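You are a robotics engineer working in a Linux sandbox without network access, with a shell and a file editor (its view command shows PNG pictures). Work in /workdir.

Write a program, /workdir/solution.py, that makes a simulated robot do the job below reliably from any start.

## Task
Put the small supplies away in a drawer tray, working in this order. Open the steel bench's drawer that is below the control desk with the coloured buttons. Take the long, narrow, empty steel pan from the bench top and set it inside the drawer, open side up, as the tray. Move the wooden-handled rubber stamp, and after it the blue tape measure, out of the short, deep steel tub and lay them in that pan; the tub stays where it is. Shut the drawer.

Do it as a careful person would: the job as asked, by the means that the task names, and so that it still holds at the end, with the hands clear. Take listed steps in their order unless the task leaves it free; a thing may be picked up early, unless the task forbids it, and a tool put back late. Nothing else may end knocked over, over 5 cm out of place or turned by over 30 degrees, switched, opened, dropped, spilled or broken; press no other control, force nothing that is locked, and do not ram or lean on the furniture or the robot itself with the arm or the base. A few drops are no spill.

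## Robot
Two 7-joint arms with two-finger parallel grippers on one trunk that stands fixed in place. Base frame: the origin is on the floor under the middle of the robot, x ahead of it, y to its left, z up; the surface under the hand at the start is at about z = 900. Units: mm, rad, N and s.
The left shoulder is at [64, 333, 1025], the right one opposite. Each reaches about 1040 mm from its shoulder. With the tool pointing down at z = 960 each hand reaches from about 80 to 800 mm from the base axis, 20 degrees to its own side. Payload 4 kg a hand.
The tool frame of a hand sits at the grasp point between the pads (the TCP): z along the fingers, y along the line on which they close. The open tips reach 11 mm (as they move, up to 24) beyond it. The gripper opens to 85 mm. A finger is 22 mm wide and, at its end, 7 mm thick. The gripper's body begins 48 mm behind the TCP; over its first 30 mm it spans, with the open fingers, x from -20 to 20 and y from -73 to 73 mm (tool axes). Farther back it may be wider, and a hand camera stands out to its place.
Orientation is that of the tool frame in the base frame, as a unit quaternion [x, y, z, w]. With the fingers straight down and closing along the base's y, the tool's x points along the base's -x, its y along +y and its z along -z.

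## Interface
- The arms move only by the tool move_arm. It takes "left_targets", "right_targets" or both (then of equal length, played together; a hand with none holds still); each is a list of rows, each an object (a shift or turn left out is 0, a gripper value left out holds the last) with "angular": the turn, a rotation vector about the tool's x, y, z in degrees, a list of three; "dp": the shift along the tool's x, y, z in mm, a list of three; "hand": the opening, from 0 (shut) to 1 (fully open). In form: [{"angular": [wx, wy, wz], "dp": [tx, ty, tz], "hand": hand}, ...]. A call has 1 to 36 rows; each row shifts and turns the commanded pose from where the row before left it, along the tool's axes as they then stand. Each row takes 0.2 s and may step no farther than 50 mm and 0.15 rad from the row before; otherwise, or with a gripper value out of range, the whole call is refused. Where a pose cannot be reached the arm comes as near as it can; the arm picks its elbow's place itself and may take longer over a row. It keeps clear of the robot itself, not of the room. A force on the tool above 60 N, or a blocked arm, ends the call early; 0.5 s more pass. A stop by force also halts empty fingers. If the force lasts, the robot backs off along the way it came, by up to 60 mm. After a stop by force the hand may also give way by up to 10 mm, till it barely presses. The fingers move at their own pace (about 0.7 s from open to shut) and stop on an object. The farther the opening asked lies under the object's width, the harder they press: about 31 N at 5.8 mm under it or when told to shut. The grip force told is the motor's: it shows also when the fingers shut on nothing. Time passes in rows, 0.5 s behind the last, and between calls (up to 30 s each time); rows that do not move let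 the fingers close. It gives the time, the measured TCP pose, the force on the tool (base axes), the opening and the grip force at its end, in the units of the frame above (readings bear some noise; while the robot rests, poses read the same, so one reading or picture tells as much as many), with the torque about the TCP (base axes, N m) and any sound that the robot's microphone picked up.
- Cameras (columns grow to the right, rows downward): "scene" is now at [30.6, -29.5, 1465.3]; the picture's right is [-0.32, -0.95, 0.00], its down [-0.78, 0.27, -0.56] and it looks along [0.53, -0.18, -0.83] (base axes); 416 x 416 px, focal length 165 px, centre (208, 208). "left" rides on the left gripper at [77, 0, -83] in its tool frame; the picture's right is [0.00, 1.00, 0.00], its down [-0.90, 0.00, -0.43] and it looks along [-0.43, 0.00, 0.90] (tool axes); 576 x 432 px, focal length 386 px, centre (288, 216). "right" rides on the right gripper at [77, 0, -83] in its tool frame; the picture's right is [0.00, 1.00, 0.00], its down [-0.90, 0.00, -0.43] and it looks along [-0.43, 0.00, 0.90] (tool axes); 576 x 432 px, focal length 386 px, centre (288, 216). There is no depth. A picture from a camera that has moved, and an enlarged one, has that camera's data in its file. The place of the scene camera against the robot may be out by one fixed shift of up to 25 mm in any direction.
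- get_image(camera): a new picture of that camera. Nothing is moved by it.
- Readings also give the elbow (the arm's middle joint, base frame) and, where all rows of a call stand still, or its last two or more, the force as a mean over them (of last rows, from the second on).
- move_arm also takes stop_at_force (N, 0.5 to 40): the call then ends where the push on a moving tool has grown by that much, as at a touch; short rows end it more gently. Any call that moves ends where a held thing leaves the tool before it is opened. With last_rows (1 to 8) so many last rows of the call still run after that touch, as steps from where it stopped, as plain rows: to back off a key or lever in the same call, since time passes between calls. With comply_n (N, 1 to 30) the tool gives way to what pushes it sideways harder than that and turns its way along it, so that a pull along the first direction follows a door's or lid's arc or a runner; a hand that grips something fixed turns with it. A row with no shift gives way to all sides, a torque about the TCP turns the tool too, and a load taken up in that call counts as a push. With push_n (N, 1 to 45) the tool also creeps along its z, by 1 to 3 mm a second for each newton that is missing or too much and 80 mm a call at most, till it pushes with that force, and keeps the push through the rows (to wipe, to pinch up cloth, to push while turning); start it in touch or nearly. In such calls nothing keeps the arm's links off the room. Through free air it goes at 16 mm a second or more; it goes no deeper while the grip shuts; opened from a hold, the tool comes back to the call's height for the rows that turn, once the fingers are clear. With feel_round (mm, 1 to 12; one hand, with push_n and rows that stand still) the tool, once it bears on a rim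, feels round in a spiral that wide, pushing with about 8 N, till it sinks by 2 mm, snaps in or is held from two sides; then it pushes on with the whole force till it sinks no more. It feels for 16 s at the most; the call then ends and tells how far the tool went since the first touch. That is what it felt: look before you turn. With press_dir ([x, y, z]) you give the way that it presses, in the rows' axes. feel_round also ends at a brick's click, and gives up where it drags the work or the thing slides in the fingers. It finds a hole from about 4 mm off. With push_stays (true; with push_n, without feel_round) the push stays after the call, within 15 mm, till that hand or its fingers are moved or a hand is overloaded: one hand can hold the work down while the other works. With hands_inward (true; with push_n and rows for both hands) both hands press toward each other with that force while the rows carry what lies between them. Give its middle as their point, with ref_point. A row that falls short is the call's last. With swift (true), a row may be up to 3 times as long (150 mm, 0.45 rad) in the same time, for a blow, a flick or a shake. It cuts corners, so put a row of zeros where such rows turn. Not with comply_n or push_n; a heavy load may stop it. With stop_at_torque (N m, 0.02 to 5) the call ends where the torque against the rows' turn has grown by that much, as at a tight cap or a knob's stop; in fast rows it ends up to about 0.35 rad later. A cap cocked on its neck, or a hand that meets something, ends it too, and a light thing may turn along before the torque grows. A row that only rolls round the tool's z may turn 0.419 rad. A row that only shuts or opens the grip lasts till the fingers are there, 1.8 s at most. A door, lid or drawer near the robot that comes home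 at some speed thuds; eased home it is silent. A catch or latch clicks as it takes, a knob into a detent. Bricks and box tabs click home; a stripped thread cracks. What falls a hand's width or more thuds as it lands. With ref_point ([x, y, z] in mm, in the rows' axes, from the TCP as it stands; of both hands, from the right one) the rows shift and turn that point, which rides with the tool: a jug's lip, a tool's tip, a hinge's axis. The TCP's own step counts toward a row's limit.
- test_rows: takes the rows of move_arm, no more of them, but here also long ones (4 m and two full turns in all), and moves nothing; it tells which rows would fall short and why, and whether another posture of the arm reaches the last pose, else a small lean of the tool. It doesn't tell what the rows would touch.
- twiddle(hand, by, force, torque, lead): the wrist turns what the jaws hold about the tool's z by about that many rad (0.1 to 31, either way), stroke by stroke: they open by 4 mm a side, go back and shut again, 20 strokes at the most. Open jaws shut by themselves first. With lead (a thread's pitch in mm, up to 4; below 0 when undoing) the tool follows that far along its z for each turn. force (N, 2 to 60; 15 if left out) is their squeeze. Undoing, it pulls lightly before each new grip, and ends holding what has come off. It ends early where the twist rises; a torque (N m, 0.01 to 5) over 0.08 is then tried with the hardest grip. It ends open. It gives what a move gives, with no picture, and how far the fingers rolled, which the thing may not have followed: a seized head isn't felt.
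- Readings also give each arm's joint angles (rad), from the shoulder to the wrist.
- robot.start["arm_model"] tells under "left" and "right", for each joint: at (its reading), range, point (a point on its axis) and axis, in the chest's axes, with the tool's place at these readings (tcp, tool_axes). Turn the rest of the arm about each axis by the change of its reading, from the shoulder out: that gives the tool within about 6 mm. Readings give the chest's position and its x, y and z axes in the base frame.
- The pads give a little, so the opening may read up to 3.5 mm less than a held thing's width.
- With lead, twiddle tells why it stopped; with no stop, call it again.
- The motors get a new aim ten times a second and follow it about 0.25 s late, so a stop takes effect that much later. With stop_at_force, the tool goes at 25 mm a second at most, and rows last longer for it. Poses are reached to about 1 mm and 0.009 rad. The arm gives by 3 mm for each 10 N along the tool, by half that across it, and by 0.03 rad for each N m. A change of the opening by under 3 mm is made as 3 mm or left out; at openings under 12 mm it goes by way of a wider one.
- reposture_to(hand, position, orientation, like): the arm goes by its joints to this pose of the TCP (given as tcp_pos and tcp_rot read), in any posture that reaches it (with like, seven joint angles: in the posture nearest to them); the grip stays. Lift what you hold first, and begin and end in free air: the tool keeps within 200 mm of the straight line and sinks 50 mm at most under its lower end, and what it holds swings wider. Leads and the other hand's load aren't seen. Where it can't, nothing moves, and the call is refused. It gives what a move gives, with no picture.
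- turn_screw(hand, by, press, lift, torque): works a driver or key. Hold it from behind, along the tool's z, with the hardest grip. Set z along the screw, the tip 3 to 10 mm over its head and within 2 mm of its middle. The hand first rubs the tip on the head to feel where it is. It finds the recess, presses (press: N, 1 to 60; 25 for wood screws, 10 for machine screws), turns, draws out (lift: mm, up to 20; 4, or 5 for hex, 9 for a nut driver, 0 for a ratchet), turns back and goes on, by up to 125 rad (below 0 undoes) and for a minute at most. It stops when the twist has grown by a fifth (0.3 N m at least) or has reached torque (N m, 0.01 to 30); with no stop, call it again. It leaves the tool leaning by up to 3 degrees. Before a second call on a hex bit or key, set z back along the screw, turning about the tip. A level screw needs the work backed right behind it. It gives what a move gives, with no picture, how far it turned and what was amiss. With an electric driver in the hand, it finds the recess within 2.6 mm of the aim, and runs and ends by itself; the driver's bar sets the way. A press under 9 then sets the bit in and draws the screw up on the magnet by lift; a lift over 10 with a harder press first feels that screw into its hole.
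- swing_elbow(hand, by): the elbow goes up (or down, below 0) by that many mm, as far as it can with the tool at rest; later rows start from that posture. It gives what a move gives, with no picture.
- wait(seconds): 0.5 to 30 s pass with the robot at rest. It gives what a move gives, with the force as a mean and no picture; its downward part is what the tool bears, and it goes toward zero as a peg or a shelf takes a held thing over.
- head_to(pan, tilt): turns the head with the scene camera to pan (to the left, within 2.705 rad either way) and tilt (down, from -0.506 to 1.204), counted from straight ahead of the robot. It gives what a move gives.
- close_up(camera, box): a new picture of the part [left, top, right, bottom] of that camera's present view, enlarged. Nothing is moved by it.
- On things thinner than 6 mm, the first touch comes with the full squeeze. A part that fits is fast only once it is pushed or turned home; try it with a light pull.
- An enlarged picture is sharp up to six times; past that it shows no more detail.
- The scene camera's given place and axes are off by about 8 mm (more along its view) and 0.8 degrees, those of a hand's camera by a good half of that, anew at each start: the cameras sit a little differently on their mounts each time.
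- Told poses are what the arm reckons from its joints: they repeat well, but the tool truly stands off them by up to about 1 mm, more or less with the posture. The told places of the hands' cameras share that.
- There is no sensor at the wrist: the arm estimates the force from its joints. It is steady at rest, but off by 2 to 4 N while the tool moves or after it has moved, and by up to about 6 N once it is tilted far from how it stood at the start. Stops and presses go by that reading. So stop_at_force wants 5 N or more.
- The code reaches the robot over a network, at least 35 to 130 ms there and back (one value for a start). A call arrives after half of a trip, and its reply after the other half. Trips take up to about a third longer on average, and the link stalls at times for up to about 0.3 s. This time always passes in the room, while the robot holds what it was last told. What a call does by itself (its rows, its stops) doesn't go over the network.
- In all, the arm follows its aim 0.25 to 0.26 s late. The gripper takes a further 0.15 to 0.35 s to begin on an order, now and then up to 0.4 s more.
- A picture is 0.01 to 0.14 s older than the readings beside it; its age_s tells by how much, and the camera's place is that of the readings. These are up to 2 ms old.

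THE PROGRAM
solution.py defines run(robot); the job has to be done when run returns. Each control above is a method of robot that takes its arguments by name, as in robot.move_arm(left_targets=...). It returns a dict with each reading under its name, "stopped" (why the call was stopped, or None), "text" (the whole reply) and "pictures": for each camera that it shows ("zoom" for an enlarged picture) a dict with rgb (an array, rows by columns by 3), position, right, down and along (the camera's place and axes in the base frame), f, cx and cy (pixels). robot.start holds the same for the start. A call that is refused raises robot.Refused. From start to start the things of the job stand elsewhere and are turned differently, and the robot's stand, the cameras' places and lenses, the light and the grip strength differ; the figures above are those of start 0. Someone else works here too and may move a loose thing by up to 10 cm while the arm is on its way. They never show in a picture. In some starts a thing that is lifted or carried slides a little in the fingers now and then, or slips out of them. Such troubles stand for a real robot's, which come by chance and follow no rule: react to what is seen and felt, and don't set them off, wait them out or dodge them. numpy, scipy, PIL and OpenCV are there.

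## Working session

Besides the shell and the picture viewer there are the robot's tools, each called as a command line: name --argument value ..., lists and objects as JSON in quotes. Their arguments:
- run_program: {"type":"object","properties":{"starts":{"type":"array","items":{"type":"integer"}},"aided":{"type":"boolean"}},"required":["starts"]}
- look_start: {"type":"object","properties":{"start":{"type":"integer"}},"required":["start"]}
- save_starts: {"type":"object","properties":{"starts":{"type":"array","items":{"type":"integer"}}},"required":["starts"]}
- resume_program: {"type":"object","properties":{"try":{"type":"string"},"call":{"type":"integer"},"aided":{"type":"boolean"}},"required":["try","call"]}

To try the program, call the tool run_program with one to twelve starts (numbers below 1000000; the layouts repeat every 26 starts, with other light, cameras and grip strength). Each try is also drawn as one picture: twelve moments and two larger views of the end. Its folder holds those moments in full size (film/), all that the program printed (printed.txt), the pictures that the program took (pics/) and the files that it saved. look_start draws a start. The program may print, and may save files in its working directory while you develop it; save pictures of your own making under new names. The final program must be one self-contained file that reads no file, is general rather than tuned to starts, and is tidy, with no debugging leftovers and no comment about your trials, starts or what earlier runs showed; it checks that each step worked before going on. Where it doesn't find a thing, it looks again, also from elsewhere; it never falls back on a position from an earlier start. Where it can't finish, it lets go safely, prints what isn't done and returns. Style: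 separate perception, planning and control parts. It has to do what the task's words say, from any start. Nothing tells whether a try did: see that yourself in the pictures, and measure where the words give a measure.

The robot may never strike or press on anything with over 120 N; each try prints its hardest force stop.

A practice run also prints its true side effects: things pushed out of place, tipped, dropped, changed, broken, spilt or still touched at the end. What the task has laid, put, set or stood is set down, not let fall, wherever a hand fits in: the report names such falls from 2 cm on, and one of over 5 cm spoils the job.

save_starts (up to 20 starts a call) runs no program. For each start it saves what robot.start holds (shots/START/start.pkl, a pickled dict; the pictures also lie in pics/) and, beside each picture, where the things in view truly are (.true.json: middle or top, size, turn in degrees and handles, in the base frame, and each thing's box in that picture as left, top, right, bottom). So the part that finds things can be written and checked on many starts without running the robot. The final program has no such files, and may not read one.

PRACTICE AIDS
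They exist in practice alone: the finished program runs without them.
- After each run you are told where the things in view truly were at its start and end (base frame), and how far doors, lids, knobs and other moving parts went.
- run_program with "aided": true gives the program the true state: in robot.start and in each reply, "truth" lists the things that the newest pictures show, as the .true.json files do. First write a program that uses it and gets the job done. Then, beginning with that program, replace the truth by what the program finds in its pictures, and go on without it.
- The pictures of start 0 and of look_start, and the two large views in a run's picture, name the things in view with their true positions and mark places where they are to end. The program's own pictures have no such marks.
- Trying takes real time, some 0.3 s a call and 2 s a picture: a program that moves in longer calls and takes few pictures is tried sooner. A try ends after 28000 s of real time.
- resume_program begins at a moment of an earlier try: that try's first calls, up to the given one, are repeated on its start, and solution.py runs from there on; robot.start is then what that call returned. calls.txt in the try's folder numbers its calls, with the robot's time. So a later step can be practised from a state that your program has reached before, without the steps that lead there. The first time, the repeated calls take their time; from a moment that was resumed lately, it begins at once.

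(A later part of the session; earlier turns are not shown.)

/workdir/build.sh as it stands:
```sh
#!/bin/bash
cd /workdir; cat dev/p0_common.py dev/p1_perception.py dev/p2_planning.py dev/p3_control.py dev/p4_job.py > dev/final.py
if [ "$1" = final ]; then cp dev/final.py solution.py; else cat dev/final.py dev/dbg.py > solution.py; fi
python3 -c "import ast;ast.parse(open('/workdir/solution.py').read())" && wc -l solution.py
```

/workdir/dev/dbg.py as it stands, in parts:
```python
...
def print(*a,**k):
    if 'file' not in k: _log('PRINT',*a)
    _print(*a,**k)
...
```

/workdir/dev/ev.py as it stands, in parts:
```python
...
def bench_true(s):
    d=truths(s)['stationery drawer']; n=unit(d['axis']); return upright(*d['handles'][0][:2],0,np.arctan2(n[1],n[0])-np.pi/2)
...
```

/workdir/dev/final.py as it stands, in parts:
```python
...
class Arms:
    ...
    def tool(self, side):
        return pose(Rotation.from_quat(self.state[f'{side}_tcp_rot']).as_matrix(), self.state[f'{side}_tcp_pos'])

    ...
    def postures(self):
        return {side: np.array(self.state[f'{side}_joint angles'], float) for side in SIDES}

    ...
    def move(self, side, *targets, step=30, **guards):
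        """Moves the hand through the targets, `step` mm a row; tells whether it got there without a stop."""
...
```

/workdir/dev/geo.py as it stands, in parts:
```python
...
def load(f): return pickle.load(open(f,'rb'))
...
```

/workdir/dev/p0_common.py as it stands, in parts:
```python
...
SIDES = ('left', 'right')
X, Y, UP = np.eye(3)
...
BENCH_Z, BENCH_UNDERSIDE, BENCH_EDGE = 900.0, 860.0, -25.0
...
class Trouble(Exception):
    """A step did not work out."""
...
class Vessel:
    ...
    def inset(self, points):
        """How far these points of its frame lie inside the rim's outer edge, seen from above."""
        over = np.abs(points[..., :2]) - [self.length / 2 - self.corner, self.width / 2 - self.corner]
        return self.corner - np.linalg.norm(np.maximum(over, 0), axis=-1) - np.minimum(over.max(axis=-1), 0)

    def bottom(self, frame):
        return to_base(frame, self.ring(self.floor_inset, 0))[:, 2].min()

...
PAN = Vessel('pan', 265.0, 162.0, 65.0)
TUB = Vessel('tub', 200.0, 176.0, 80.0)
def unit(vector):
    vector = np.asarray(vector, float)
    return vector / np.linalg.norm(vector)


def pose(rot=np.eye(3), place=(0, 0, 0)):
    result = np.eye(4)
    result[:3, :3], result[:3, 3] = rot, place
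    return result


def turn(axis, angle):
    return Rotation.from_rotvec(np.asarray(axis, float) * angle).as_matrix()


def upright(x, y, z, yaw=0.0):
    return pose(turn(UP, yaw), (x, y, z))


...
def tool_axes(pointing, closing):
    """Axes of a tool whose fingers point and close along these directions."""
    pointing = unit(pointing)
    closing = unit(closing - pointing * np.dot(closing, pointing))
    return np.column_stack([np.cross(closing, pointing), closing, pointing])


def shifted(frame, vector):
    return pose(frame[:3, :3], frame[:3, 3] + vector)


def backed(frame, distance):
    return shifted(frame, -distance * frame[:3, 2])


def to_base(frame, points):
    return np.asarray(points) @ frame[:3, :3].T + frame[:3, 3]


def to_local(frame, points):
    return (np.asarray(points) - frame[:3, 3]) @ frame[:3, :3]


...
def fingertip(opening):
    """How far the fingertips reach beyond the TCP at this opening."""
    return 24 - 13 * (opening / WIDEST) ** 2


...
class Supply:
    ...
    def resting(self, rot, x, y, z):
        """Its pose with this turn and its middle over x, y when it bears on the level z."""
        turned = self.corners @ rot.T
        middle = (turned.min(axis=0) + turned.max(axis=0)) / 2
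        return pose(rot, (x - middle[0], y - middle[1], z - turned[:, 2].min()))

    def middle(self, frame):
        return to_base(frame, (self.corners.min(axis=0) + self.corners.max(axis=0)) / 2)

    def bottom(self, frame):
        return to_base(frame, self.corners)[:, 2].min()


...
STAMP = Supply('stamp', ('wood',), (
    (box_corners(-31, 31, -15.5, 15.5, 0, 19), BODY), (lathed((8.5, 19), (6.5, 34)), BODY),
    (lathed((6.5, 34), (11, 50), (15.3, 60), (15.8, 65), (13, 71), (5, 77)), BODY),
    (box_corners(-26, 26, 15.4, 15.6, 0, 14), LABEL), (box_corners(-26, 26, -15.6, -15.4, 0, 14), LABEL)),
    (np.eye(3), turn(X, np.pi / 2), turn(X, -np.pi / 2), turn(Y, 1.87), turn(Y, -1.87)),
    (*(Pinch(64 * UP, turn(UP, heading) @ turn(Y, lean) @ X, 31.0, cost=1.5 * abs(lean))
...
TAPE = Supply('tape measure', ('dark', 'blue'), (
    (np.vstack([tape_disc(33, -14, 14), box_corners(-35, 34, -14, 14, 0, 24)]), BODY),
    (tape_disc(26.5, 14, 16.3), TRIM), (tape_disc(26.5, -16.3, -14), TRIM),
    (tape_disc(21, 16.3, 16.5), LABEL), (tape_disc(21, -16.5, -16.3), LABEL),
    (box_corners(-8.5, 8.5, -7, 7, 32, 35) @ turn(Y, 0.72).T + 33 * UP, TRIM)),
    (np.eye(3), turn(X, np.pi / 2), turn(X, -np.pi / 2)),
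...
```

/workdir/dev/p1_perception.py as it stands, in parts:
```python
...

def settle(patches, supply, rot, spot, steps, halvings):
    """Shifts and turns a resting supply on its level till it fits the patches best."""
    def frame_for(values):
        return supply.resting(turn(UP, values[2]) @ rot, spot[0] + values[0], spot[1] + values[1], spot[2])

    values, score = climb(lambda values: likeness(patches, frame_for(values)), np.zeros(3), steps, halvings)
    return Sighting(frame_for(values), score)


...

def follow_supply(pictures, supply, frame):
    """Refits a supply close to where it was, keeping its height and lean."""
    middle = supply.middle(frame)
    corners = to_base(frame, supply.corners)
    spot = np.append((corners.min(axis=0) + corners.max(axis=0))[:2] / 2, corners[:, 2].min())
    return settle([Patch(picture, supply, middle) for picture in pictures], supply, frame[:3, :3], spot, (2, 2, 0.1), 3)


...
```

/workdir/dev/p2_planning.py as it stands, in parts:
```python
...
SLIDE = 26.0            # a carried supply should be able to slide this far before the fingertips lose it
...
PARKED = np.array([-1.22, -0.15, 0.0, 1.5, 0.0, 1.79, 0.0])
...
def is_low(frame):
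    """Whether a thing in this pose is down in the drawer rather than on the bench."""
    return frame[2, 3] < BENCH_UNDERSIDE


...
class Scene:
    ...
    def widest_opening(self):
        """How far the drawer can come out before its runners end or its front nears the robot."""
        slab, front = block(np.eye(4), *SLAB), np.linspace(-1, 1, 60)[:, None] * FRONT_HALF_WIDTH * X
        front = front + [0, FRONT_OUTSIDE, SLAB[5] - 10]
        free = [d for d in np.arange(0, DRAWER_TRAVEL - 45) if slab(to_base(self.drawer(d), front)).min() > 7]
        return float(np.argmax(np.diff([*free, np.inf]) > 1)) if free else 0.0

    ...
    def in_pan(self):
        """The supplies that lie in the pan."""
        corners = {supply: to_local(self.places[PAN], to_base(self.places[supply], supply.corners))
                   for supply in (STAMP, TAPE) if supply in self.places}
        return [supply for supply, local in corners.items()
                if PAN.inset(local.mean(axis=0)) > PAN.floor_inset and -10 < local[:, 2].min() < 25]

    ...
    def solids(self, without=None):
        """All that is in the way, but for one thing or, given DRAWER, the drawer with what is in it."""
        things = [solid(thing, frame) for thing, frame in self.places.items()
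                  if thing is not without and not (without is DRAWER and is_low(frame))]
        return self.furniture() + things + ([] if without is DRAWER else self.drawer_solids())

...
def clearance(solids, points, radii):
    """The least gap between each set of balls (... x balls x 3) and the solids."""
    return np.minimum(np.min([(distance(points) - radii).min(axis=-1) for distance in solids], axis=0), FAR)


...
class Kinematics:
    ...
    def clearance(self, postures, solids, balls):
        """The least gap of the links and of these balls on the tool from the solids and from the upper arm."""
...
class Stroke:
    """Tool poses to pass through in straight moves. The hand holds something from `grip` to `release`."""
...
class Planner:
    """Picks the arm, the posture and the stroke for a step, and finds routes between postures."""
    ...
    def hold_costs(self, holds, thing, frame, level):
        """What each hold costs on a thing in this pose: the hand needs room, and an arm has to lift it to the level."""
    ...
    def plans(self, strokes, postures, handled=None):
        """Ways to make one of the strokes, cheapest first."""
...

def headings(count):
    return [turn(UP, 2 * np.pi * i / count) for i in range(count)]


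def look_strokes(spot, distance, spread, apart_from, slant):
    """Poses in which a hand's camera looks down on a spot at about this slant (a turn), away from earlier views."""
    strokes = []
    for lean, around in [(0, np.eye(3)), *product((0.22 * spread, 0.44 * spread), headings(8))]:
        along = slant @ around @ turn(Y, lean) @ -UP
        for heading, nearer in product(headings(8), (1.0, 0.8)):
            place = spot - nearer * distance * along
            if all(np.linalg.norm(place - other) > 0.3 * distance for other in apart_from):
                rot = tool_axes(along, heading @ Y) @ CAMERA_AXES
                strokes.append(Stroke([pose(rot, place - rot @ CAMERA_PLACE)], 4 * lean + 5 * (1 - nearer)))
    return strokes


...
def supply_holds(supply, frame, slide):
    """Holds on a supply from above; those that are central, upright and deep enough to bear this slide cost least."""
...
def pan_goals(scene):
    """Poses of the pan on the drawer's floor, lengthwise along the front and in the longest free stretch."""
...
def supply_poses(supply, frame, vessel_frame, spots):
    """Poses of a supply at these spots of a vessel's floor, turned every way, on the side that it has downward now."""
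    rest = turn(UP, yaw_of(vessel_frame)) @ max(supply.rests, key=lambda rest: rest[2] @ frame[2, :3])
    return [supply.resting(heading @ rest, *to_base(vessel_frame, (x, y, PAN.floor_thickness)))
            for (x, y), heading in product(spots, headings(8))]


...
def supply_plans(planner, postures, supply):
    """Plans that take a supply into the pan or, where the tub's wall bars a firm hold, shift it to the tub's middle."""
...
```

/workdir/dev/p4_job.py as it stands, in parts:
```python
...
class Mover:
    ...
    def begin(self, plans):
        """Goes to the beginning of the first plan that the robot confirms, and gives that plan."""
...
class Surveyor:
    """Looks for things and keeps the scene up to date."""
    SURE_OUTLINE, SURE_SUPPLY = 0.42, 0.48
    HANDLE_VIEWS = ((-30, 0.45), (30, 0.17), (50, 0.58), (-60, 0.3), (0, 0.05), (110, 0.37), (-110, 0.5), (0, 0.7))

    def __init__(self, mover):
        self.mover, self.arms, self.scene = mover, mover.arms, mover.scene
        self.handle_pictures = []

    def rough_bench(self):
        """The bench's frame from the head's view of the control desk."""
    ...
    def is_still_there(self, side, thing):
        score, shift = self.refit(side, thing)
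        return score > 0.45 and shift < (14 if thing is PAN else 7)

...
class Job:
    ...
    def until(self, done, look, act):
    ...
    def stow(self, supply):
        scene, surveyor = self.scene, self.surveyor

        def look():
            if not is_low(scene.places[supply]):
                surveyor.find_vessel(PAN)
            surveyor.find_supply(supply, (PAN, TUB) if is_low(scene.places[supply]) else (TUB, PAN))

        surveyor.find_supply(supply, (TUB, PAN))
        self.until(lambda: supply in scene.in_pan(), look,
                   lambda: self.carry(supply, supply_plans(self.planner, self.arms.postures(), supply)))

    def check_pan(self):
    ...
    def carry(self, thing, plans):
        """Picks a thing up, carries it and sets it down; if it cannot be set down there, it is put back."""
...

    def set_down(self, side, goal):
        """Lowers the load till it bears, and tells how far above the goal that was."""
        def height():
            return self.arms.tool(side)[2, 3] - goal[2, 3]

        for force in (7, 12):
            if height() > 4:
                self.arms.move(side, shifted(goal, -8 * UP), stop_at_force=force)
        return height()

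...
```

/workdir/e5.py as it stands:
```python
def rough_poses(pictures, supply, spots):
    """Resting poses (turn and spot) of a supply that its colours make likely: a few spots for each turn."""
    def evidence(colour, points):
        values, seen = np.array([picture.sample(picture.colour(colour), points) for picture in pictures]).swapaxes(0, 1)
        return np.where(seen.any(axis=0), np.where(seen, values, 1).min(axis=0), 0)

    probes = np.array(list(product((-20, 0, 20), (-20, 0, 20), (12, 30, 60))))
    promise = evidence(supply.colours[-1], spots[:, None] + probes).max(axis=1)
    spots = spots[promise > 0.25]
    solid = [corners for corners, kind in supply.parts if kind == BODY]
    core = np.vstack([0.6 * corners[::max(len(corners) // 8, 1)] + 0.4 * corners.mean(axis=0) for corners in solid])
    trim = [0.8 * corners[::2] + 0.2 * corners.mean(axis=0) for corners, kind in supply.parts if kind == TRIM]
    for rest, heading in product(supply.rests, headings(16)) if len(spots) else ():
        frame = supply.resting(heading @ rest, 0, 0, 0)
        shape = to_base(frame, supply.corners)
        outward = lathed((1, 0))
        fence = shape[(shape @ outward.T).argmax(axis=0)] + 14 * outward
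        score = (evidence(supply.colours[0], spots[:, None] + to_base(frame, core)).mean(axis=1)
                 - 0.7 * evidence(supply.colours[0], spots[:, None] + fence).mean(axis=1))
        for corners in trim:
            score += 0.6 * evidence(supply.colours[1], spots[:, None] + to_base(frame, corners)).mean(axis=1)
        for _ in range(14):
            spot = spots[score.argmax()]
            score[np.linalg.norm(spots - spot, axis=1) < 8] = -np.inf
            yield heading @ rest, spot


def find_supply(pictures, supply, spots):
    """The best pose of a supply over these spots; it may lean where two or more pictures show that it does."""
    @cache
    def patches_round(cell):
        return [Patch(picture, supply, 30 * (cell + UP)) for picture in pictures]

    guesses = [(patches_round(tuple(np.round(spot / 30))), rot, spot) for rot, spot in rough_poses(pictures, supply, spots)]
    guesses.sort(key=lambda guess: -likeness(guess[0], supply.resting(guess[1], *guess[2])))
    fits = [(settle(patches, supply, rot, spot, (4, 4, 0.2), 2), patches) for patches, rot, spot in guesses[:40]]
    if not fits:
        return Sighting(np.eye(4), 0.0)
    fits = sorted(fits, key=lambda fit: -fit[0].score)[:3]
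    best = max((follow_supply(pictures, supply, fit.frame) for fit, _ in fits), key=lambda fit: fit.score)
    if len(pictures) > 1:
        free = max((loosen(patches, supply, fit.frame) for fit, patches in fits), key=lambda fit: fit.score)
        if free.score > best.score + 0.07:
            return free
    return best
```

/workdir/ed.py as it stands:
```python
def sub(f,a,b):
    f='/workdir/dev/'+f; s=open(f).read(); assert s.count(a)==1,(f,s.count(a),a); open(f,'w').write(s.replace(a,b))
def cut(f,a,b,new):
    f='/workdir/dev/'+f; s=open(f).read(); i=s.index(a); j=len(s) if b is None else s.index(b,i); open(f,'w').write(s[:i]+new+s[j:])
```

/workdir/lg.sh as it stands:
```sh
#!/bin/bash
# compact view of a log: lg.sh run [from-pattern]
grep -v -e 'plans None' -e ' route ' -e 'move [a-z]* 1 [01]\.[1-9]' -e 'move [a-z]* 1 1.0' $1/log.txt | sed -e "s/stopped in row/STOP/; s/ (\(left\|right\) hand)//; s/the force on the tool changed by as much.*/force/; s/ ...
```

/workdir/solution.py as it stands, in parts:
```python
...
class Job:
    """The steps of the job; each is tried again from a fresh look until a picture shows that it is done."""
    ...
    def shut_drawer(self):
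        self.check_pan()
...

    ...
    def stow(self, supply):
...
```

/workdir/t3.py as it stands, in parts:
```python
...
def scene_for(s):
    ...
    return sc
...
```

```bash
cd /workdir && python3 - <<'E'
from ed import *
new=open('e5.py').read()
new=new.replace("""    guesses = [(patches_round(tuple(np.round(spot / 30))), rot, spot) for rot, spot in rough_poses(pictures, supply, spots)]
""","""    guesses = [(patches_round(tuple(np.round(spot / 30))), rot, spot)
               for rot, spot in rough_poses(pictures, supply, spots)]
""")
a,b=new.split('\n\n\ndef find_supply')
cut('p1_perception.py','def rough_poses','def settle',a+'\n\n\n')
cut('p1_perception.py','def find_supply','def follow_supply','def find_supply'+b+'\n\n')
cut('p2_planning.py','def headings','def look_strokes','')
sub('p0_common.py','def upright(','''def headings(count):
    return [turn(UP, 2 * np.pi * i / count) for i in range(count)]


def upright(''')
sub('p4_job.py','SURE_OUTLINE, SURE_SUPPLY = 0.42, 0.48','SURE_OUTLINE, SURE_SUPPLY = 0.42, 0.49')
s=open('dev/p2_planning.py').read()
s+='''

def roomier_places(planner, supply):
    """Level shifts that bring a supply to where a hold fits it, with what each costs, best first."""
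    scene, start, shifts = planner.scene, planner.scene.places[supply], []
    holds, corners = supply_holds(supply, start, SLIDE / 3), to_base(start, supply.corners)
    corners[:, 2] = np.maximum(corners[:, 2], supply.bottom(start) + 12)
    for heading, length in product(headings(12), (25, 50, 85, 130)):
        shift = length * heading @ scene.bench[:3, 0]
        gaps = clearance(scene.solids(supply), corners + np.linspace(0, shift, 12)[:, None], 0)
        supported = is_low(start) or to_local(scene.bench, corners + shift)[:, 1].max() < BENCH_EDGE
        if supported and gaps.min() > min(gaps[0], 3) - 1:
            cost = planner.hold_costs(holds, supply, shifted(start, shift), supply.bottom(start) + 90).min()
            shifts += [(shift, cost + length / 50)] if np.isfinite(cost) else []
    return sorted(shifts, key=lambda item: item[1])[:5]


def drag_plans(planner, postures, supply):
    """Plans that put the shut fingertips on top of a hemmed-in supply and draw it to a roomier place."""
    body, strokes = to_base(planner.scene.places[supply], supply.parts[0][0]), []
    top = np.append((body.min(axis=0) + body.max(axis=0))[:2] / 2, body[:, 2].max())
    leans = [(0, np.eye(3)), *product((0.25, 0.5, 0.7), headings(8))]
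    for (shift, cost), (lean, around), heading in product(roomier_places(planner, supply), leans, headings(8)):
        axes = around @ turn(Y, lean) @ tool_axes(-UP, heading @ Y)
        touch = backed(pose(axes, top + 5 * unit(shift) + 7 * np.sin(lean) * UP), fingertip(0))
        poses = [backed(touch, 90), shifted(touch, 12 * UP), touch, shifted(touch, shift)]
        strokes.append(Stroke(poses + [backed(poses[-1], 90)], cost + 3 * lean, 0.0, 0.0, 2, 3))
    return planner.plans(strokes, postures, supply)
'''
open('dev/p2_planning.py','w').write(s)
sub('p4_job.py','''        surveyor.find_supply(supply, (TUB, PAN))
        self.until(lambda: supply in scene.in_pan(), look,
                   lambda: self.carry(supply, supply_plans(self.planner, self.arms.postures(), supply)))
''','''        def act():
            if plans := supply_plans(self.planner, self.arms.postures(), supply):
                self.carry(supply, plans)
            else:
                self.drag(supply, drag_plans(self.planner, self.arms.postures(), supply))

        surveyor.find_supply(supply, (TUB, PAN))
        self.until(lambda: supply in scene.in_pan(), look, act)
''')
sub('p4_job.py','''    def set_down(self''','''    def drag(self, supply, plans):
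        """Draws a supply along under the fingertips, bearing on it lightly."""
        plan = self.mover.begin(plans)
        arms, side, (above, near, touch, end, _) = self.arms, plan.side, plan.stroke.poses
        if not self.surveyor.is_still_there(side, supply):
            raise Trouble(f'the {supply.name} is not where it was')
        arms.move(side, near, shifted(touch, -8 * UP), stop_at_force=7)
        if abs((arms.tool(side) - touch)[2, 3]) > 7:
            arms.move(side, above)
            raise Trouble(f'the fingertips missed the {supply.name}')
        pressed = shifted(arms.aims[side], -2.5 * UP)
        arms.move(side, pressed, shifted(pressed, (end - touch)[:3, 3]), step=5)
        arms.move(side, backed(arms.aims[side], 90), step=15)

    def set_down(self''')
E
./build.sh
cat > t23.py <<'E'
exec(open('t3.py').read().split("if __name__")[0])
cv2.setNumThreads(1)
rng=np.random.default_rng(int(sys.argv[1])); n=int(sys.argv[2])
for s in map(int,sys.argv[3:]):
  st=load(f'/workdir/shots/{s}/start.pkl')
  for k in range(n):
    sc=scene_for(s); pl=Planner(st,sc); post={x:PARKED for x in SIDES}
    sc.opening=sc.widest_opening(); sc.rolls=[(-160,-164,760),(-150,-324,783)]; sc.places[PAN]=pan_goals(sc)[0][0]
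    sup=TAPE if k%3<2 else STAMP
    if sup is TAPE: sc.places[STAMP]=supply_poses(STAMP,sc.places[STAMP],sc.places[PAN],[(52,0)])[0]
    while True:
        x,y=rng.uniform(-55,55),rng.uniform(-45,45); f=sup.resting(turn(UP,rng.uniform(0,6.28))@sup.rests[rng.integers(1,3)],*to_base(sc.places[TUB],(x,y,4)))
        C=to_base(f,sup.corners); C[:,2]=np.maximum(C[:,2],912)
        if clearance(sc.solids(sup),C,0)>-1 and TUB.inset(to_local(sc.places[TUB],C)).min()>22: break
    sc.places[sup]=f; o=f'{s} {sup.name[:5]} ({x:.0f},{y:.0f})'; T=0
    for i in range(5):
        t=time.process_time(); r=supply_plans(pl,post,sup); drag=not r
        if drag: r=drag_plans(pl,post,sup)
        T=max(T,time.process_time()-t)
        if not r: o+=' NONE'; break
        q=r[0].stroke; g=q.poses[q.grip]
        sc.places[sup]=shifted(sc.places[sup],(q.poses[3]-q.poses[2])[:3,3]) if drag else q.poses[q.release]@q.hold
        o+=f' {"DRAG" if drag else "carry"} {r[0].side[0]}{r[0].cost:.1f} t{np.degrees(np.arccos(min(-g[2,2],1))):.0f}'
        if sup in sc.in_pan(): o+=' ok'; break
        m=to_local(sc.places[TUB],sup.middle(sc.places[sup])); o+=f'>({m[0]:.0f},{m[1]:.0f})'
    print(o,f'{T:.0f}s',flush=True)
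E
(timeout 560 python3 t23.py 1 6 12 13 5 > v/a.txt & timeout 560 python3 t23.py 2 6 24 20 2 > v/b.txt; wait); cat v/a.txt v/b.txt
```

```text
1973 solution.py
12 tape  (-21,-7) carry l20.0 t39>(15,-15) carry r7.4 t26 ok 13s
12 tape  (-10,4) DRAG r7.3 t29>(1,-13) carry r8.3 t26 ok 12s
12 stamp (10,-22) NONE 6s
12 tape  (1,23) NONE 11s
12 tape  (35,16) NONE 7s
12 stamp (-38,-2) NONE 3s
13 tape  (-28,24) NONE 10s
13 tape  (-14,-16) DRAG r8.7 t29>(13,-10) carry r11.9 t30 ok 10s
13 stamp (-9,-35) NONE 4s
13 tape  (-13,20) DRAG r10.8 t40>(1,8) DRAG r10.4 t29>(13,-14) carry r23.3 t34>(15,-15) carry r15.7 t34 ok 11s
13 tape  (40,12) DRAG r10.6 t40>(33,-12) carry r15.1 t30 ok 6s
13 stamp (-11,-18) NONE 2s
5 tape  (-41,21) NONE 18s
5 tape  (-29,31) DRAG r5.5 t14>(2,17) carry l7.5 t19 ok 17s
5 stamp (-21,-9) NONE 4s
5 tape  (16,-11) DRAG r6.4 t14>(0,-12) carry r8.5 t26 ok 11s
5 tape  (-14,-2) carry l17.3 t30>(15,-15) DRAG r6.8 t29>(-7,-2) carry r7.9 t19 ok 22s
5 stamp (7,-10) NONE 3s
24 tape  (-26,-18) DRAG r9.9 t29>(-12,-5) carry r19.8 t26>(15,-15) DRAG r7.2 t29>(-7,-3) carry r9.4 t19 ok 16s
24 tape  (11,21) carry r16.7 t26>(15,-15) DRAG r7.3 t29>(-7,-3) carry r9.3 t19 ok 15s
24 stamp (-49,-20) NONE 2s
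24 tape  (-8,12) carry r18.0 t26>(15,-15) carry r6.7 t26 ok 15s
24 tape  (20,31) DRAG r7.3 t29>(9,1) carry r15.9 t34>(15,-15) carry r10.9 t26 ok 13s
24 stamp (36,-0) carry r12.8 t30 ok 3s
20 tape  (3,-26) carry l10.9 t0>(0,0) carry l6.5 t10 ok 21s
20 tape  (37,-10) carry l14.3 t19>(2,-10) carry l7.4 t10 ok 19s
20 stamp (-36,-29) NONE 5s
20 tape  (-5,-1) carry l6.9 t0 ok 14s
20 tape  (13,1) carry l6.9 t10 ok 19s
20 stamp (-39,-26) NONE 14s
2 tape  (12,-19) carry r9.8 t26 ok 19s
2 tape  (-5,15) carry l6.6 t26 ok 9s
2 stamp (-34,4) NONE 10s
2 tape  (-32,-22) DRAG r6.6 t29>(12,-22) carry r8.8 t26 ok 20s
2 tape  (-28,13) DRAG r8.3 t29>(6,-14) carry l15.5 t34>(15,-15) carry r8.2 t26 ok 19s
2 stamp (22,-37) NONE 6s
```

save_starts --starts '[5212]'

```text
shots/5212: start.pkl, pics/000_scene.true.json, pics/000_right.true.json, pics/000_left.true.json
```

```bash
cd /workdir && python3 - <<'E'
from ed import *
cut('p2_planning.py','def roomier_places',None,'''def roomier_places(planner, supply):
    """Level shifts that bring a supply to where a hold fits it, with what each costs, best first."""
    scene, start, found = planner.scene, planner.scene.places[supply], []
    holds, corners = supply_holds(supply, start, SLIDE / 3), to_base(start, supply.corners)
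    corners[:, 2] = np.maximum(corners[:, 2], supply.bottom(start) + 12)
    to_middle = to_base(scene.places[TUB], list(product((-12, 0, 12), (-12, 0, 12), [0]))) - supply.middle(start)
    around = [length * heading @ scene.bench[:3, 0] for heading, length in product(headings(8), (35, 70, 120))]
    for shift in (*to_middle * [1, 1, 0], *around):
        gaps = clearance(scene.solids(supply), corners + np.linspace(0, shift, 16)[:, None], 0)
        supported = is_low(start) or to_local(scene.bench, corners + shift)[:, 1].max() < BENCH_EDGE
        if 8 < np.linalg.norm(shift) < 130 and supported and gaps.min() > min(gaps[0], 3) - 1:
            cost = planner.hold_costs(holds, supply, shifted(start, shift), supply.bottom(start) + 90).min()
            found += [(shift, cost + np.linalg.norm(shift) / 50)] if np.isfinite(cost) else []
    return sorted(found, key=lambda item: item[1])[:5]


def drag_plans(planner, postures, supply):
    """Plans that put the shut fingertips on top of a hemmed-in supply and draw it to a roomier place."""
    body, strokes = to_base(planner.scene.places[supply], supply.parts[0][0]), []
    top = np.append((body.min(axis=0) + body.max(axis=0))[:2] / 2, body[:, 2].max())
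    leans = [(0, np.eye(3)), *product((0.25, 0.5, 0.7), headings(8))]
    for (shift, cost), (lean, around), heading, ahead in product(roomier_places(planner, supply), leans, headings(8),
                                                                 (5, 16)):
        axes = around @ turn(Y, lean) @ tool_axes(-UP, heading @ Y)
        touch = backed(pose(axes, top + ahead * unit(shift) + 7 * np.sin(lean) * UP), fingertip(0))
        poses = [backed(touch, 90), shifted(touch, 12 * UP), touch, shifted(touch, shift)]
        strokes.append(Stroke(poses + [backed(poses[-1], 90)], cost + 3 * lean + ahead / 10, 0.0, 0.0, 2, 3))
    return planner.plans(strokes, postures, supply)
''')
E
./build.sh; sed -i 's/sup=TAPE if k%3<2 else STAMP/sup=TAPE/' t23.py
(timeout 500 python3 t23.py 1 6 12 13 5 > v/a.txt & timeout 500 python3 t23.py 2 6 24 15 2 > v/b.txt; wait); cat v/a.txt v/b.txt
cat > mkres.py <<'E'
exec(open('t3.py').read().split("if __name__")[0])
st=load('/workdir/shots/5212/start.pkl'); b=bench_true(5212)
m={s:[x.tolist() for x in find_mount([st['pictures'][s]],85.1)] for s in SIDES}
keep={k:v for k,v in st.items() if k not in('pictures','text','truth')}
open('dev/res.py','w').write(f'''
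_ST={keep!r}
_MT={m!r}
def _resumed(robot):
    global find_mount
    now=dict(robot.start); robot.start.update({{**_ST,**now,'pictures':dict(left='left',right='right')}})
    find_mount=lambda shots,o: tuple(np.array(x) for x in _MT[shots[0]])
    job=Job(robot); sc=job.scene; sc.bench=np.array({b.tolist()!r}); sc.opening=329.7; sc.rolls=[(-160,-164,760),(-150,-324,783)]
    sc.places[TUB]=upright(813,-78,900,0.785); sc.places[PAN]=upright(503,50,735,0.785); sc.places[STAMP]=upright(545,93,739,0.94)
    return job
def _run(robot):
    job=_resumed(robot)
    try: job.stow(TAPE); job.shut_drawer()
    except Trouble as t: print('STOP',t)
''')
E
python3 mkres.py && cat dev/res.py >> solution.py && python3 -c "import ast;ast.parse(open('/workdir/solution.py').read())"
```

```text
1975 solution.py
12 tape  (-21,-7) carry l20.0 t39>(15,-15) carry r7.4 t26 ok 14s
12 tape  (-10,4) DRAG r7.6 t29>(12,-12) carry r7.2 t26 ok 14s
12 tape  (4,-15) carry r16.0 t30>(15,-15) DRAG r6.5 t29>(-0,-12) carry r12.8 t26 ok 18s
12 tape  (-22,-4) DRAG r8.1 t29>(2,11) carry l20.5 t39>(15,-15) DRAG r6.4 t29>(-0,-12) carry r12.9 t26 ok 15s
12 tape  (-24,-1) carry r12.2 t19 ok 4s
12 tape  (25,4) DRAG r7.5 t29>(12,-12) carry r12.7 t26 ok 18s
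13 tape  (10,-22) DRAG r11.3 t29>(-0,-12) carry r16.0 t26 ok 5s
13 tape  (1,23) NONE 7s
13 tape  (35,16) DRAG r10.4 t29>(12,-12) carry r12.1 t34 ok 8s
13 tape  (-38,-2) DRAG r10.3 t29>(0,12) DRAG r9.8 t29>(0,0) carry r22.0 t34>(15,-15) carry r11.2 t30 ok 12s
13 tape  (-28,24) NONE 9s
13 tape  (-14,-16) DRAG r8.9 t29>(12,-12) carry r11.9 t30 ok 11s
5 tape  (-9,-35) carry l15.6 t34>(15,-15) carry r10.3 t19 ok 18s
5 tape  (-13,20) DRAG r7.2 t14>(0,12) carry r10.3 t19 ok 12s
5 tape  (40,12) DRAG r7.3 t29>(-12,-0) carry l14.3 t30>(15,-15) carry r10.5 t19 ok 19s
5 tape  (-17,4) carry r17.5 t19>(15,-15) carry r6.6 t19 ok 20s
5 tape  (-28,-22) DRAG r6.8 t14>(-12,-0) carry l14.7 t30>(-2,10) DRAG r6.5 t14>(0,0) carry r9.2 t19 ok 15s
5 tape  (-27,24) DRAG r6.8 t29>(12,0) carry r9.7 t19 ok 15s
24 tape  (-26,-18) DRAG r9.2 t29>(-0,-12) carry r15.9 t30>(15,-15) DRAG r6.2 t29>(-0,-12) carry r11.7 t26 ok 16s
24 tape  (11,21) carry r16.7 t26>(15,-15) DRAG r6.1 t29>(-0,-12) carry r11.7 t26 ok 16s
24 tape  (-8,12) carry r18.0 t26>(15,-15) carry r6.7 t26 ok 14s
24 tape  (20,31) DRAG r8.2 t29>(12,0) carry r17.2 t34>(15,-15) carry r10.9 t26 ok 14s
24 tape  (-10,1) carry l22.2 t39>(2,10) carry r11.0 t26 ok 9s
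24 tape  (-7,35) DRAG r9.8 t29>(0,12) carry r12.5 t30 ok 9s
15 tape  (36,-0) DRAG r6.7 t29>(12,-12) carry r10.1 t26 ok 13s
15 tape  (37,-10) DRAG r6.3 t29>(12,-12) carry r6.8 t26 ok 12s
15 tape  (10,24) DRAG r7.6 t29>(0,12) carry r14.5 t34>(15,-15) carry r6.7 t26 ok 14s
15 tape  (-36,-29) DRAG r10.0 t29>(0,-20) carry r19.9 t34>(15,-15) DRAG r6.2 t29>(-0,-12) carry r11.6 t26 ok 16s
15 tape  (-5,-1) DRAG r8.3 t29>(0,0) carry r20.9 t39>(15,-15) DRAG r6.2 t29>(-0,-12) carry r11.6 t26 ok 17s
15 tape  (13,1) carry r14.6 t26>(15,-15) carry r6.7 t26 ok 15s
2 tape  (-30,17) DRAG r8.0 t29>(-12,-0) carry l16.2 t34>(15,-15) DRAG r6.2 t29>(-0,-12) carry r12.8 t26 ok 19s
2 tape  (-6,-16) carry r15.0 t30>(15,-15) carry r6.9 t26 ok 16s
2 tape  (-15,2) carry r17.6 t26>(15,-15) carry r8.3 t26 ok 19s
2 tape  (12,-19) carry r9.8 t26 ok 19s
```

resume_program --try "030_start5212" --call 137 --aided true

```text
start 5212: the program ran to its end; ended at 442 s after 65 calls; force stops 0; side effects: none; picture: runs/033_start5212/film.png
truly, at the start (base frame, mm): stationery drawer middle [697.0, -245.0, 771.0], slid to 0.0 (shut 0.0, open 380.0); small steel pan middle [700.0, -303.0, 932.0], turned 137.0 degrees; rubber stamp middle [838.0, -103.0, 943.0], turned -135.0 degrees; small pan top [700.0, -303.0, 904.0], turned 137.0 degrees; tape measure middle [788.0, -53.0, 937.0], turned -135.0 degrees; front flap of the packing case middle [539.0, -617.0, 1141.0], turned to 100.0 degrees (shut 0.0, open 125.0)
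truly, at the end (base frame, mm): stationery drawer middle [697.0, -245.0, 771.0], slid to -0.0 (shut 0.0, open 380.0); small steel pan middle [736.0, -183.0, 767.0], turned -135.0 degrees; scrap tub middle [814.0, -76.0, 940.0], turned -135.0 degrees
truly, parts that move: stationery drawer slides from 0 (shut) to 380 (open) mm: 0 at the start, 0 to 329.7 on the way, -0 at the end; front flap of the packing case turns from 0 (shut) to 125 (open) degrees: 100 at the start, 100 to 100 on the way, 100 at the end; right flap of the packing case turns from 0 (shut) to 125 (open) degrees: 100 at the start, 100 to 100 on the way, 100 at the end; emergency stop slides from 0 (shut) to 9 (open) mm: 0 at the start, 0 to 0 on the way, 0 at the end; pitch dial turns from 0 (shut) to 100 (open) degrees: 100 at the start, 100 to 100 on the way, 100 at the end
wall 475s cpu 38s pics 12
```

```bash
cd /workdir && ./build.sh final && cp solution.py dev/good_033.py; ./lg.sh runs/033_start5212 180 | head -60; python3 - <<'E'
import cv2,numpy as np,glob
fs=sorted(glob.glob('runs/033_start5212/p*.jpg')); ims=[]
for f in fs[:12]:
    im=cv2.resize(cv2.imread(f),(400,300),interpolation=cv2.INTER_AREA); cv2.putText(im,f[-7:-4],(5,20),0,0.7,(0,0,255),2); ims.append(im)
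while len(ims)%4: ims.append(0*ims[0])
cv2.imwrite('view_a.png',np.vstack([np.hstack(ims[i:i+4]) for i in range(0,len(ims),4)]))
E
```

```text
1877 solution.py
[ 297.7 #1]   move right 1 0.0 tcp [805.0, -76.1, 1049.0] F [-0.4, 1.5, -0.8] w 0.0 g 26.3  
[ 301.4 #4] outline tub [0] score 0.93 [812.5, -76.2, 900.0] err [-1.5, 0.8, 0.0] yaw -0.4 tilt 0/0 1.1s
[ 301.4 #4] find tape measure [0] score 0.57 [823.5, -27.7, 920.5] err [-1.5, 1.3, 0.5] yaw -1.0 tilt 90/90 1.1s
[ 305.2 #6] find tape measure [0, 1] score 0.57 [823.5, -28.2, 920.5] err [-1.5, 0.8, 0.5] yaw -1.0 tilt 90/90 2.2s
[ 305.2 #6] find stamp [0, 1] score 0.00 [0.0, 0.0, 38.5] err [-545.0, -93.0, -739.5] yaw -54.0 tilt 0/0 0.0s
[ 305.2 #6] plans tape measure 0 NONE 0.0s
[ 305.2 #6] plans tape measure 0 NONE 0.0s
[ 305.2 #6] plans tape measure 2000 20 right cost 7.11 (6.59) grip [813.0, -33.0, 959.0] tilt 29 w 0.0 end [819.0, -81.0, 959.0] gap 10.4 1.1s
[ 316.4 #7]   move right 1 0.0 tcp [768.3, -27.4, 1076.7] F [-1.0, 0.7, -0.6] w 0.0 g 24.5  
[ 320.9 #11]   move right 1 0.0 tcp [769.3, -33.4, 1037.9] F [0.7, 0.8, -0.4] w 0.0 g 23.9  
[ 320.9 #12] follow tape measure [2] score 0.65 [0.3, -0.1, 0.0] err [-2.1, 0.7, 0.5] yaw 0.4 tilt 90/90
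[ 325.7 #13]   move right 4  {sf: 7} tcp [812.8, -33.2, 961.9] F [-0.4, 0.7, 0.8] w 0.0 STOP 4: force
[ 328.4 #14]   move right 11  tcp [819.3, -79.8, 961.8] F [-1.6, 2.8, 2.7] w 0.0  
[ 330.2 #15]   move right 6  tcp [775.8, -81.5, 1037.7] F [-0.5, 1.7, 0.5] w 0.0  
[ 331.1 #16]   move right 1 0.0 tcp [776.1, -81.6, 1037.7] F [-0.7, 2.0, 0.4] w 0.0 g 23.8  
[ 338.1 #20] outline pan [3] score 0.87 [501.7, 50.7, 735.0] err [-1.3, 0.7, -0.5] yaw -0.0 tilt 0/0 1.5s
[ 345.0 #23] outline tub [4] score 0.93 [812.2, -76.1, 900.0] err [-1.8, 0.9, 0.0] yaw -0.2 tilt 0/0 1.1s
[ 345.0 #23] find tape measure [4] score 0.64 [829.7, -72.3, 920.5] err [-2.3, 0.7, 0.5] yaw 0.3 tilt 90/90 1.1s
[ 348.7 #25] find tape measure [4, 5] score 0.63 [829.3, -72.0, 920.5] err [-2.7, 1.0, 0.5] yaw 1.1 tilt 90/90 2.2s
[ 348.7 #25] find stamp [4, 5] score 0.00 [0.0, 0.0, 38.5] err [-545.0, -93.0, -739.5] yaw -54.0 tilt 0/0 0.0s
[ 348.7 #25] plans tape measure 3600 20 right cost 7.30 (4.44) grip [834.0, -72.0, 930.0] tilt 26 w 66.0 end [474.0, 19.0, 766.0] gap 2.2 5.1s
[ 348.7 #25] plans tape measure 0 NONE 0.0s
[ 362.1 #29] follow tape measure [6] score 0.67 [0.5, -1.0, 0.0] err [-2.2, -0.0, 0.5] yaw 1.1 tilt 90/90
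[ 364.4 #30]   move right 2  {sf: 9} tcp [809.9, -73.9, 979.9] F [-0.9, 0.7, 2.4] w 74.5  
[ 364.4 #31] follow tape measure [7] score 0.66 [1.3, -0.7, 0.0] err [-2.2, 0.2, 0.5] yaw 2.6 tilt 90/90
[ 367.4 #32]   move right 2  {sf: 9} tcp [833.5, -71.8, 930.2] F [-1.5, 1.7, 1.1] w 74.5  
[ 369.2 #33]   move right 1 0.0 tcp [833.9, -71.6, 930.5] F [-1.2, 0.3, 1.7] w 66.9 g 31.6  
[ 371.8 #34]   move right 10  tcp [831.4, -71.9, 1040.3] F [-1.4, 1.1, -2.9] w 66.9  
[ 373.8 #35]   move right 7  tcp [713.2, -39.8, 1037.3] F [-0.8, 1.0, -1.6] w 66.9  
[ 375.7 #36]   move right 7  tcp [595.2, -9.5, 1034.7] F [0.1, 1.5, -3.1] w 66.9  
[ 377.7 #37]   move right 7  tcp [474.6, 19.2, 1034.6] F [0.2, 0.0, -2.1] w 66.9  
[ 377.7 #38] outline pan [8] score 0.58 [501.1, 51.2, 735.0] err [-1.9, 1.2, -0.5] yaw -0.1 tilt 0/0 0.3s
[ 377.7 #38] outline pan [8] score 0.57 [501.1, 51.1, 735.0] err [-1.9, 1.1, -0.5] yaw -0.1 tilt 0/0 0.5s
[ 390.4 #39]   move right 10  {sf: 7} tcp [474.5, 19.1, 765.7] F [-1.3, 1.3, -0.8] w 66.9 STOP 10: force
[ 393.5 #41]   move right 7  tcp [459.7, 32.3, 856.5] F [-0.4, 2.8, 0.0] w 74.5  
[ 397.0 #44] outline pan [9] score 0.87 [501.4, 50.7, 735.0] err [-1.6, 0.7, 0.5] yaw -0.0 tilt 0/0 1.5s
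[ 397.0 #44] find tape measure [9] score 0.73 [472.0, 21.2, 755.5] err [-1.0, 1.2, 0.5] yaw -0.4 tilt 90/90 1.0s
[ 401.4 #46] find tape measure [9, 10] score 0.73 [472.5, 21.0, 755.5] err [-0.5, 1.0, 0.5] yaw -1.4 tilt 90/90 2.1s
[ 401.4 #46] find stamp [9, 10] score 0.69 [543.4, 93.7, 777.5] err [-1.6, 0.7, -0.5] yaw -1.4 tilt 0/0 2.1s
[ 401.4 #46] plans drawer 360 10 right cost 1.48 (0.58) grip [356.0, 153.0, 793.0] tilt 41 w 12.0 end [589.0, -80.0, 793.0] gap 11.2 0.5s
[ 417.5 #52]   move right 3  {sf: 12} tcp [356.1, 153.3, 792.9] F [-1.4, 2.2, 1.7] w 33.8  
[ 418.9 #53]   move right 1 0.0 tcp [356.5, 152.9, 793.4] F [0.4, 0.7, 3.9] w 11.8 g 31.6  
[ 423.6 #54]   move right 21  {'comply_n': 8} tcp [563.8, -54.5, 793.0] F [-18.7, 10.7, 4.4] w 11.8  
[ 425.8 #55]   move right 8  tcp [583.1, -73.8, 793.1] F [-21.0, 11.9, 3.9] w 11.8  
[ 428.4 #56]   move right 10  tcp [589.5, -80.1, 793.0] F [-20.8, 11.8, 3.5] w 11.8  
[ 429.9 #57]   move right 5  tcp [589.9, -80.6, 793.0] F [-24.9, 13.7, 3.3] w 11.8  
[ 431.5 #58]   move right 5  tcp [589.9, -80.6, 793.0] F [-28.3, 16.3, 4.0] w 11.8  
[ 433.1 #59]   move right 5  tcp [590.0, -80.6, 793.0] F [-34.2, 18.3, 5.2] w 11.8  
[ 434.0 #60]   move right 2  tcp [590.0, -80.6, 793.0] F [-24.9, 17.6, 3.0] w 11.8  
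[ 437.4 #62]   move right 5  tcp [574.3, -67.9, 844.7] F [-0.7, 1.6, -1.3] w 31.9  
[ 441.8 #65] outline handle [11] score 0.71 [555.7, -104.0, 0.0] err [-0.9, 9.4] yaw -1.67 now -0.0 0.1s
```

View /workdir/view_a.png

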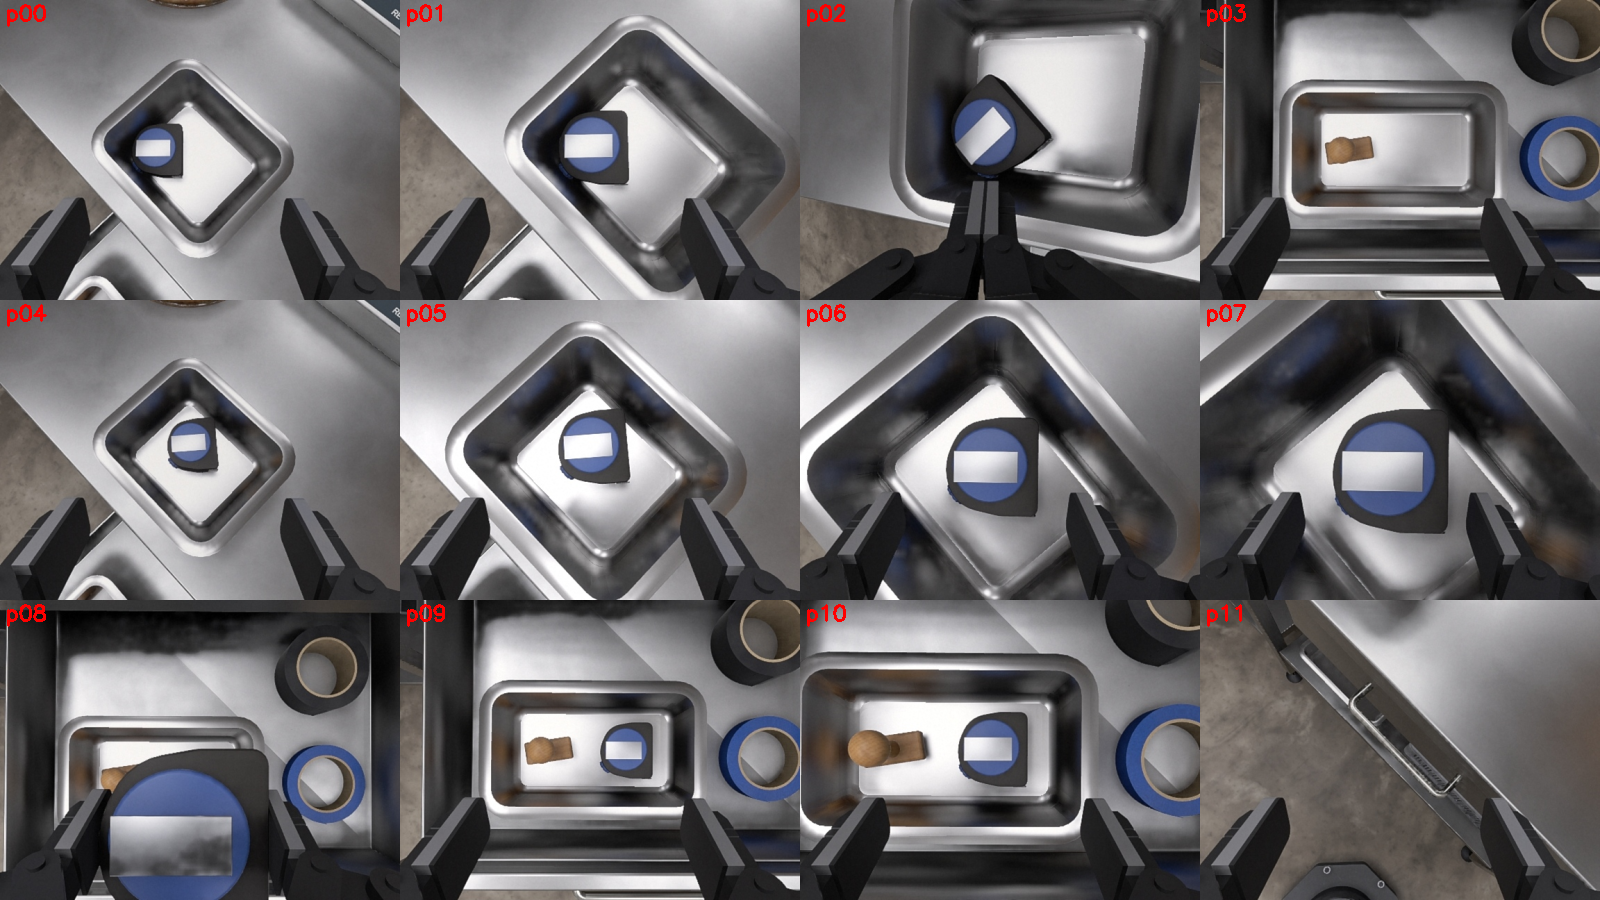

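```bash
cd /workdir && cmp solution.py dev/good_033.py && wc -l solution.py && awk 'length>120' solution.py | wc -l && python -c "import ast;ast.parse(open('solution.py').read())" && cat sm.sh && cat lg.sh && ls runs | tail -5
```

```text
1877 solution.py
0
#!/bin/bash
# summary of runs: sm.sh 017
for d in runs/$1_*; do echo "== $d"; grep -h -e PRINT -e 'Traceback' -e 'Error' -e 'REFUSED' -e 'falls short' -e 'held thing' -e 'reposture' -e sound $d/log.txt | cut -c1-190; grep -h -e 'plans [pst]' $d/log.txt | sed -e 's/\[\(-\?[0-9.]*, \)\{6\}-\?[0-9.]*\] //; s/.*plans //; s/ end \[[^]]*\]//; s/grip \[[^,]*,[^,]*,/z/; s/ measure//' | cut -c1-90 | paste -sd'|'; done
#!/bin/bash
# compact view of a log: lg.sh run [from-pattern]
grep -v -e 'plans None' -e ' route ' -e 'move [a-z]* 1 [01]\.[1-9]' -e 'move [a-z]* 1 1.0' $1/log.txt | sed -e "s/stopped in row/STOP/; s/ (\(left\|right\) hand)//; s/the force on the tool changed by as much.*/force/; s/'stop_at_force'/sf/; s/{} //; s/\[\(-\?[0-9.]*, \)\{6\}-\?[0-9.]*\] //; s/np.float64//" | cut -c1-${2:-170}
030_start5224
030_start5225
031_start5202
031_start5212
033_start5212
```

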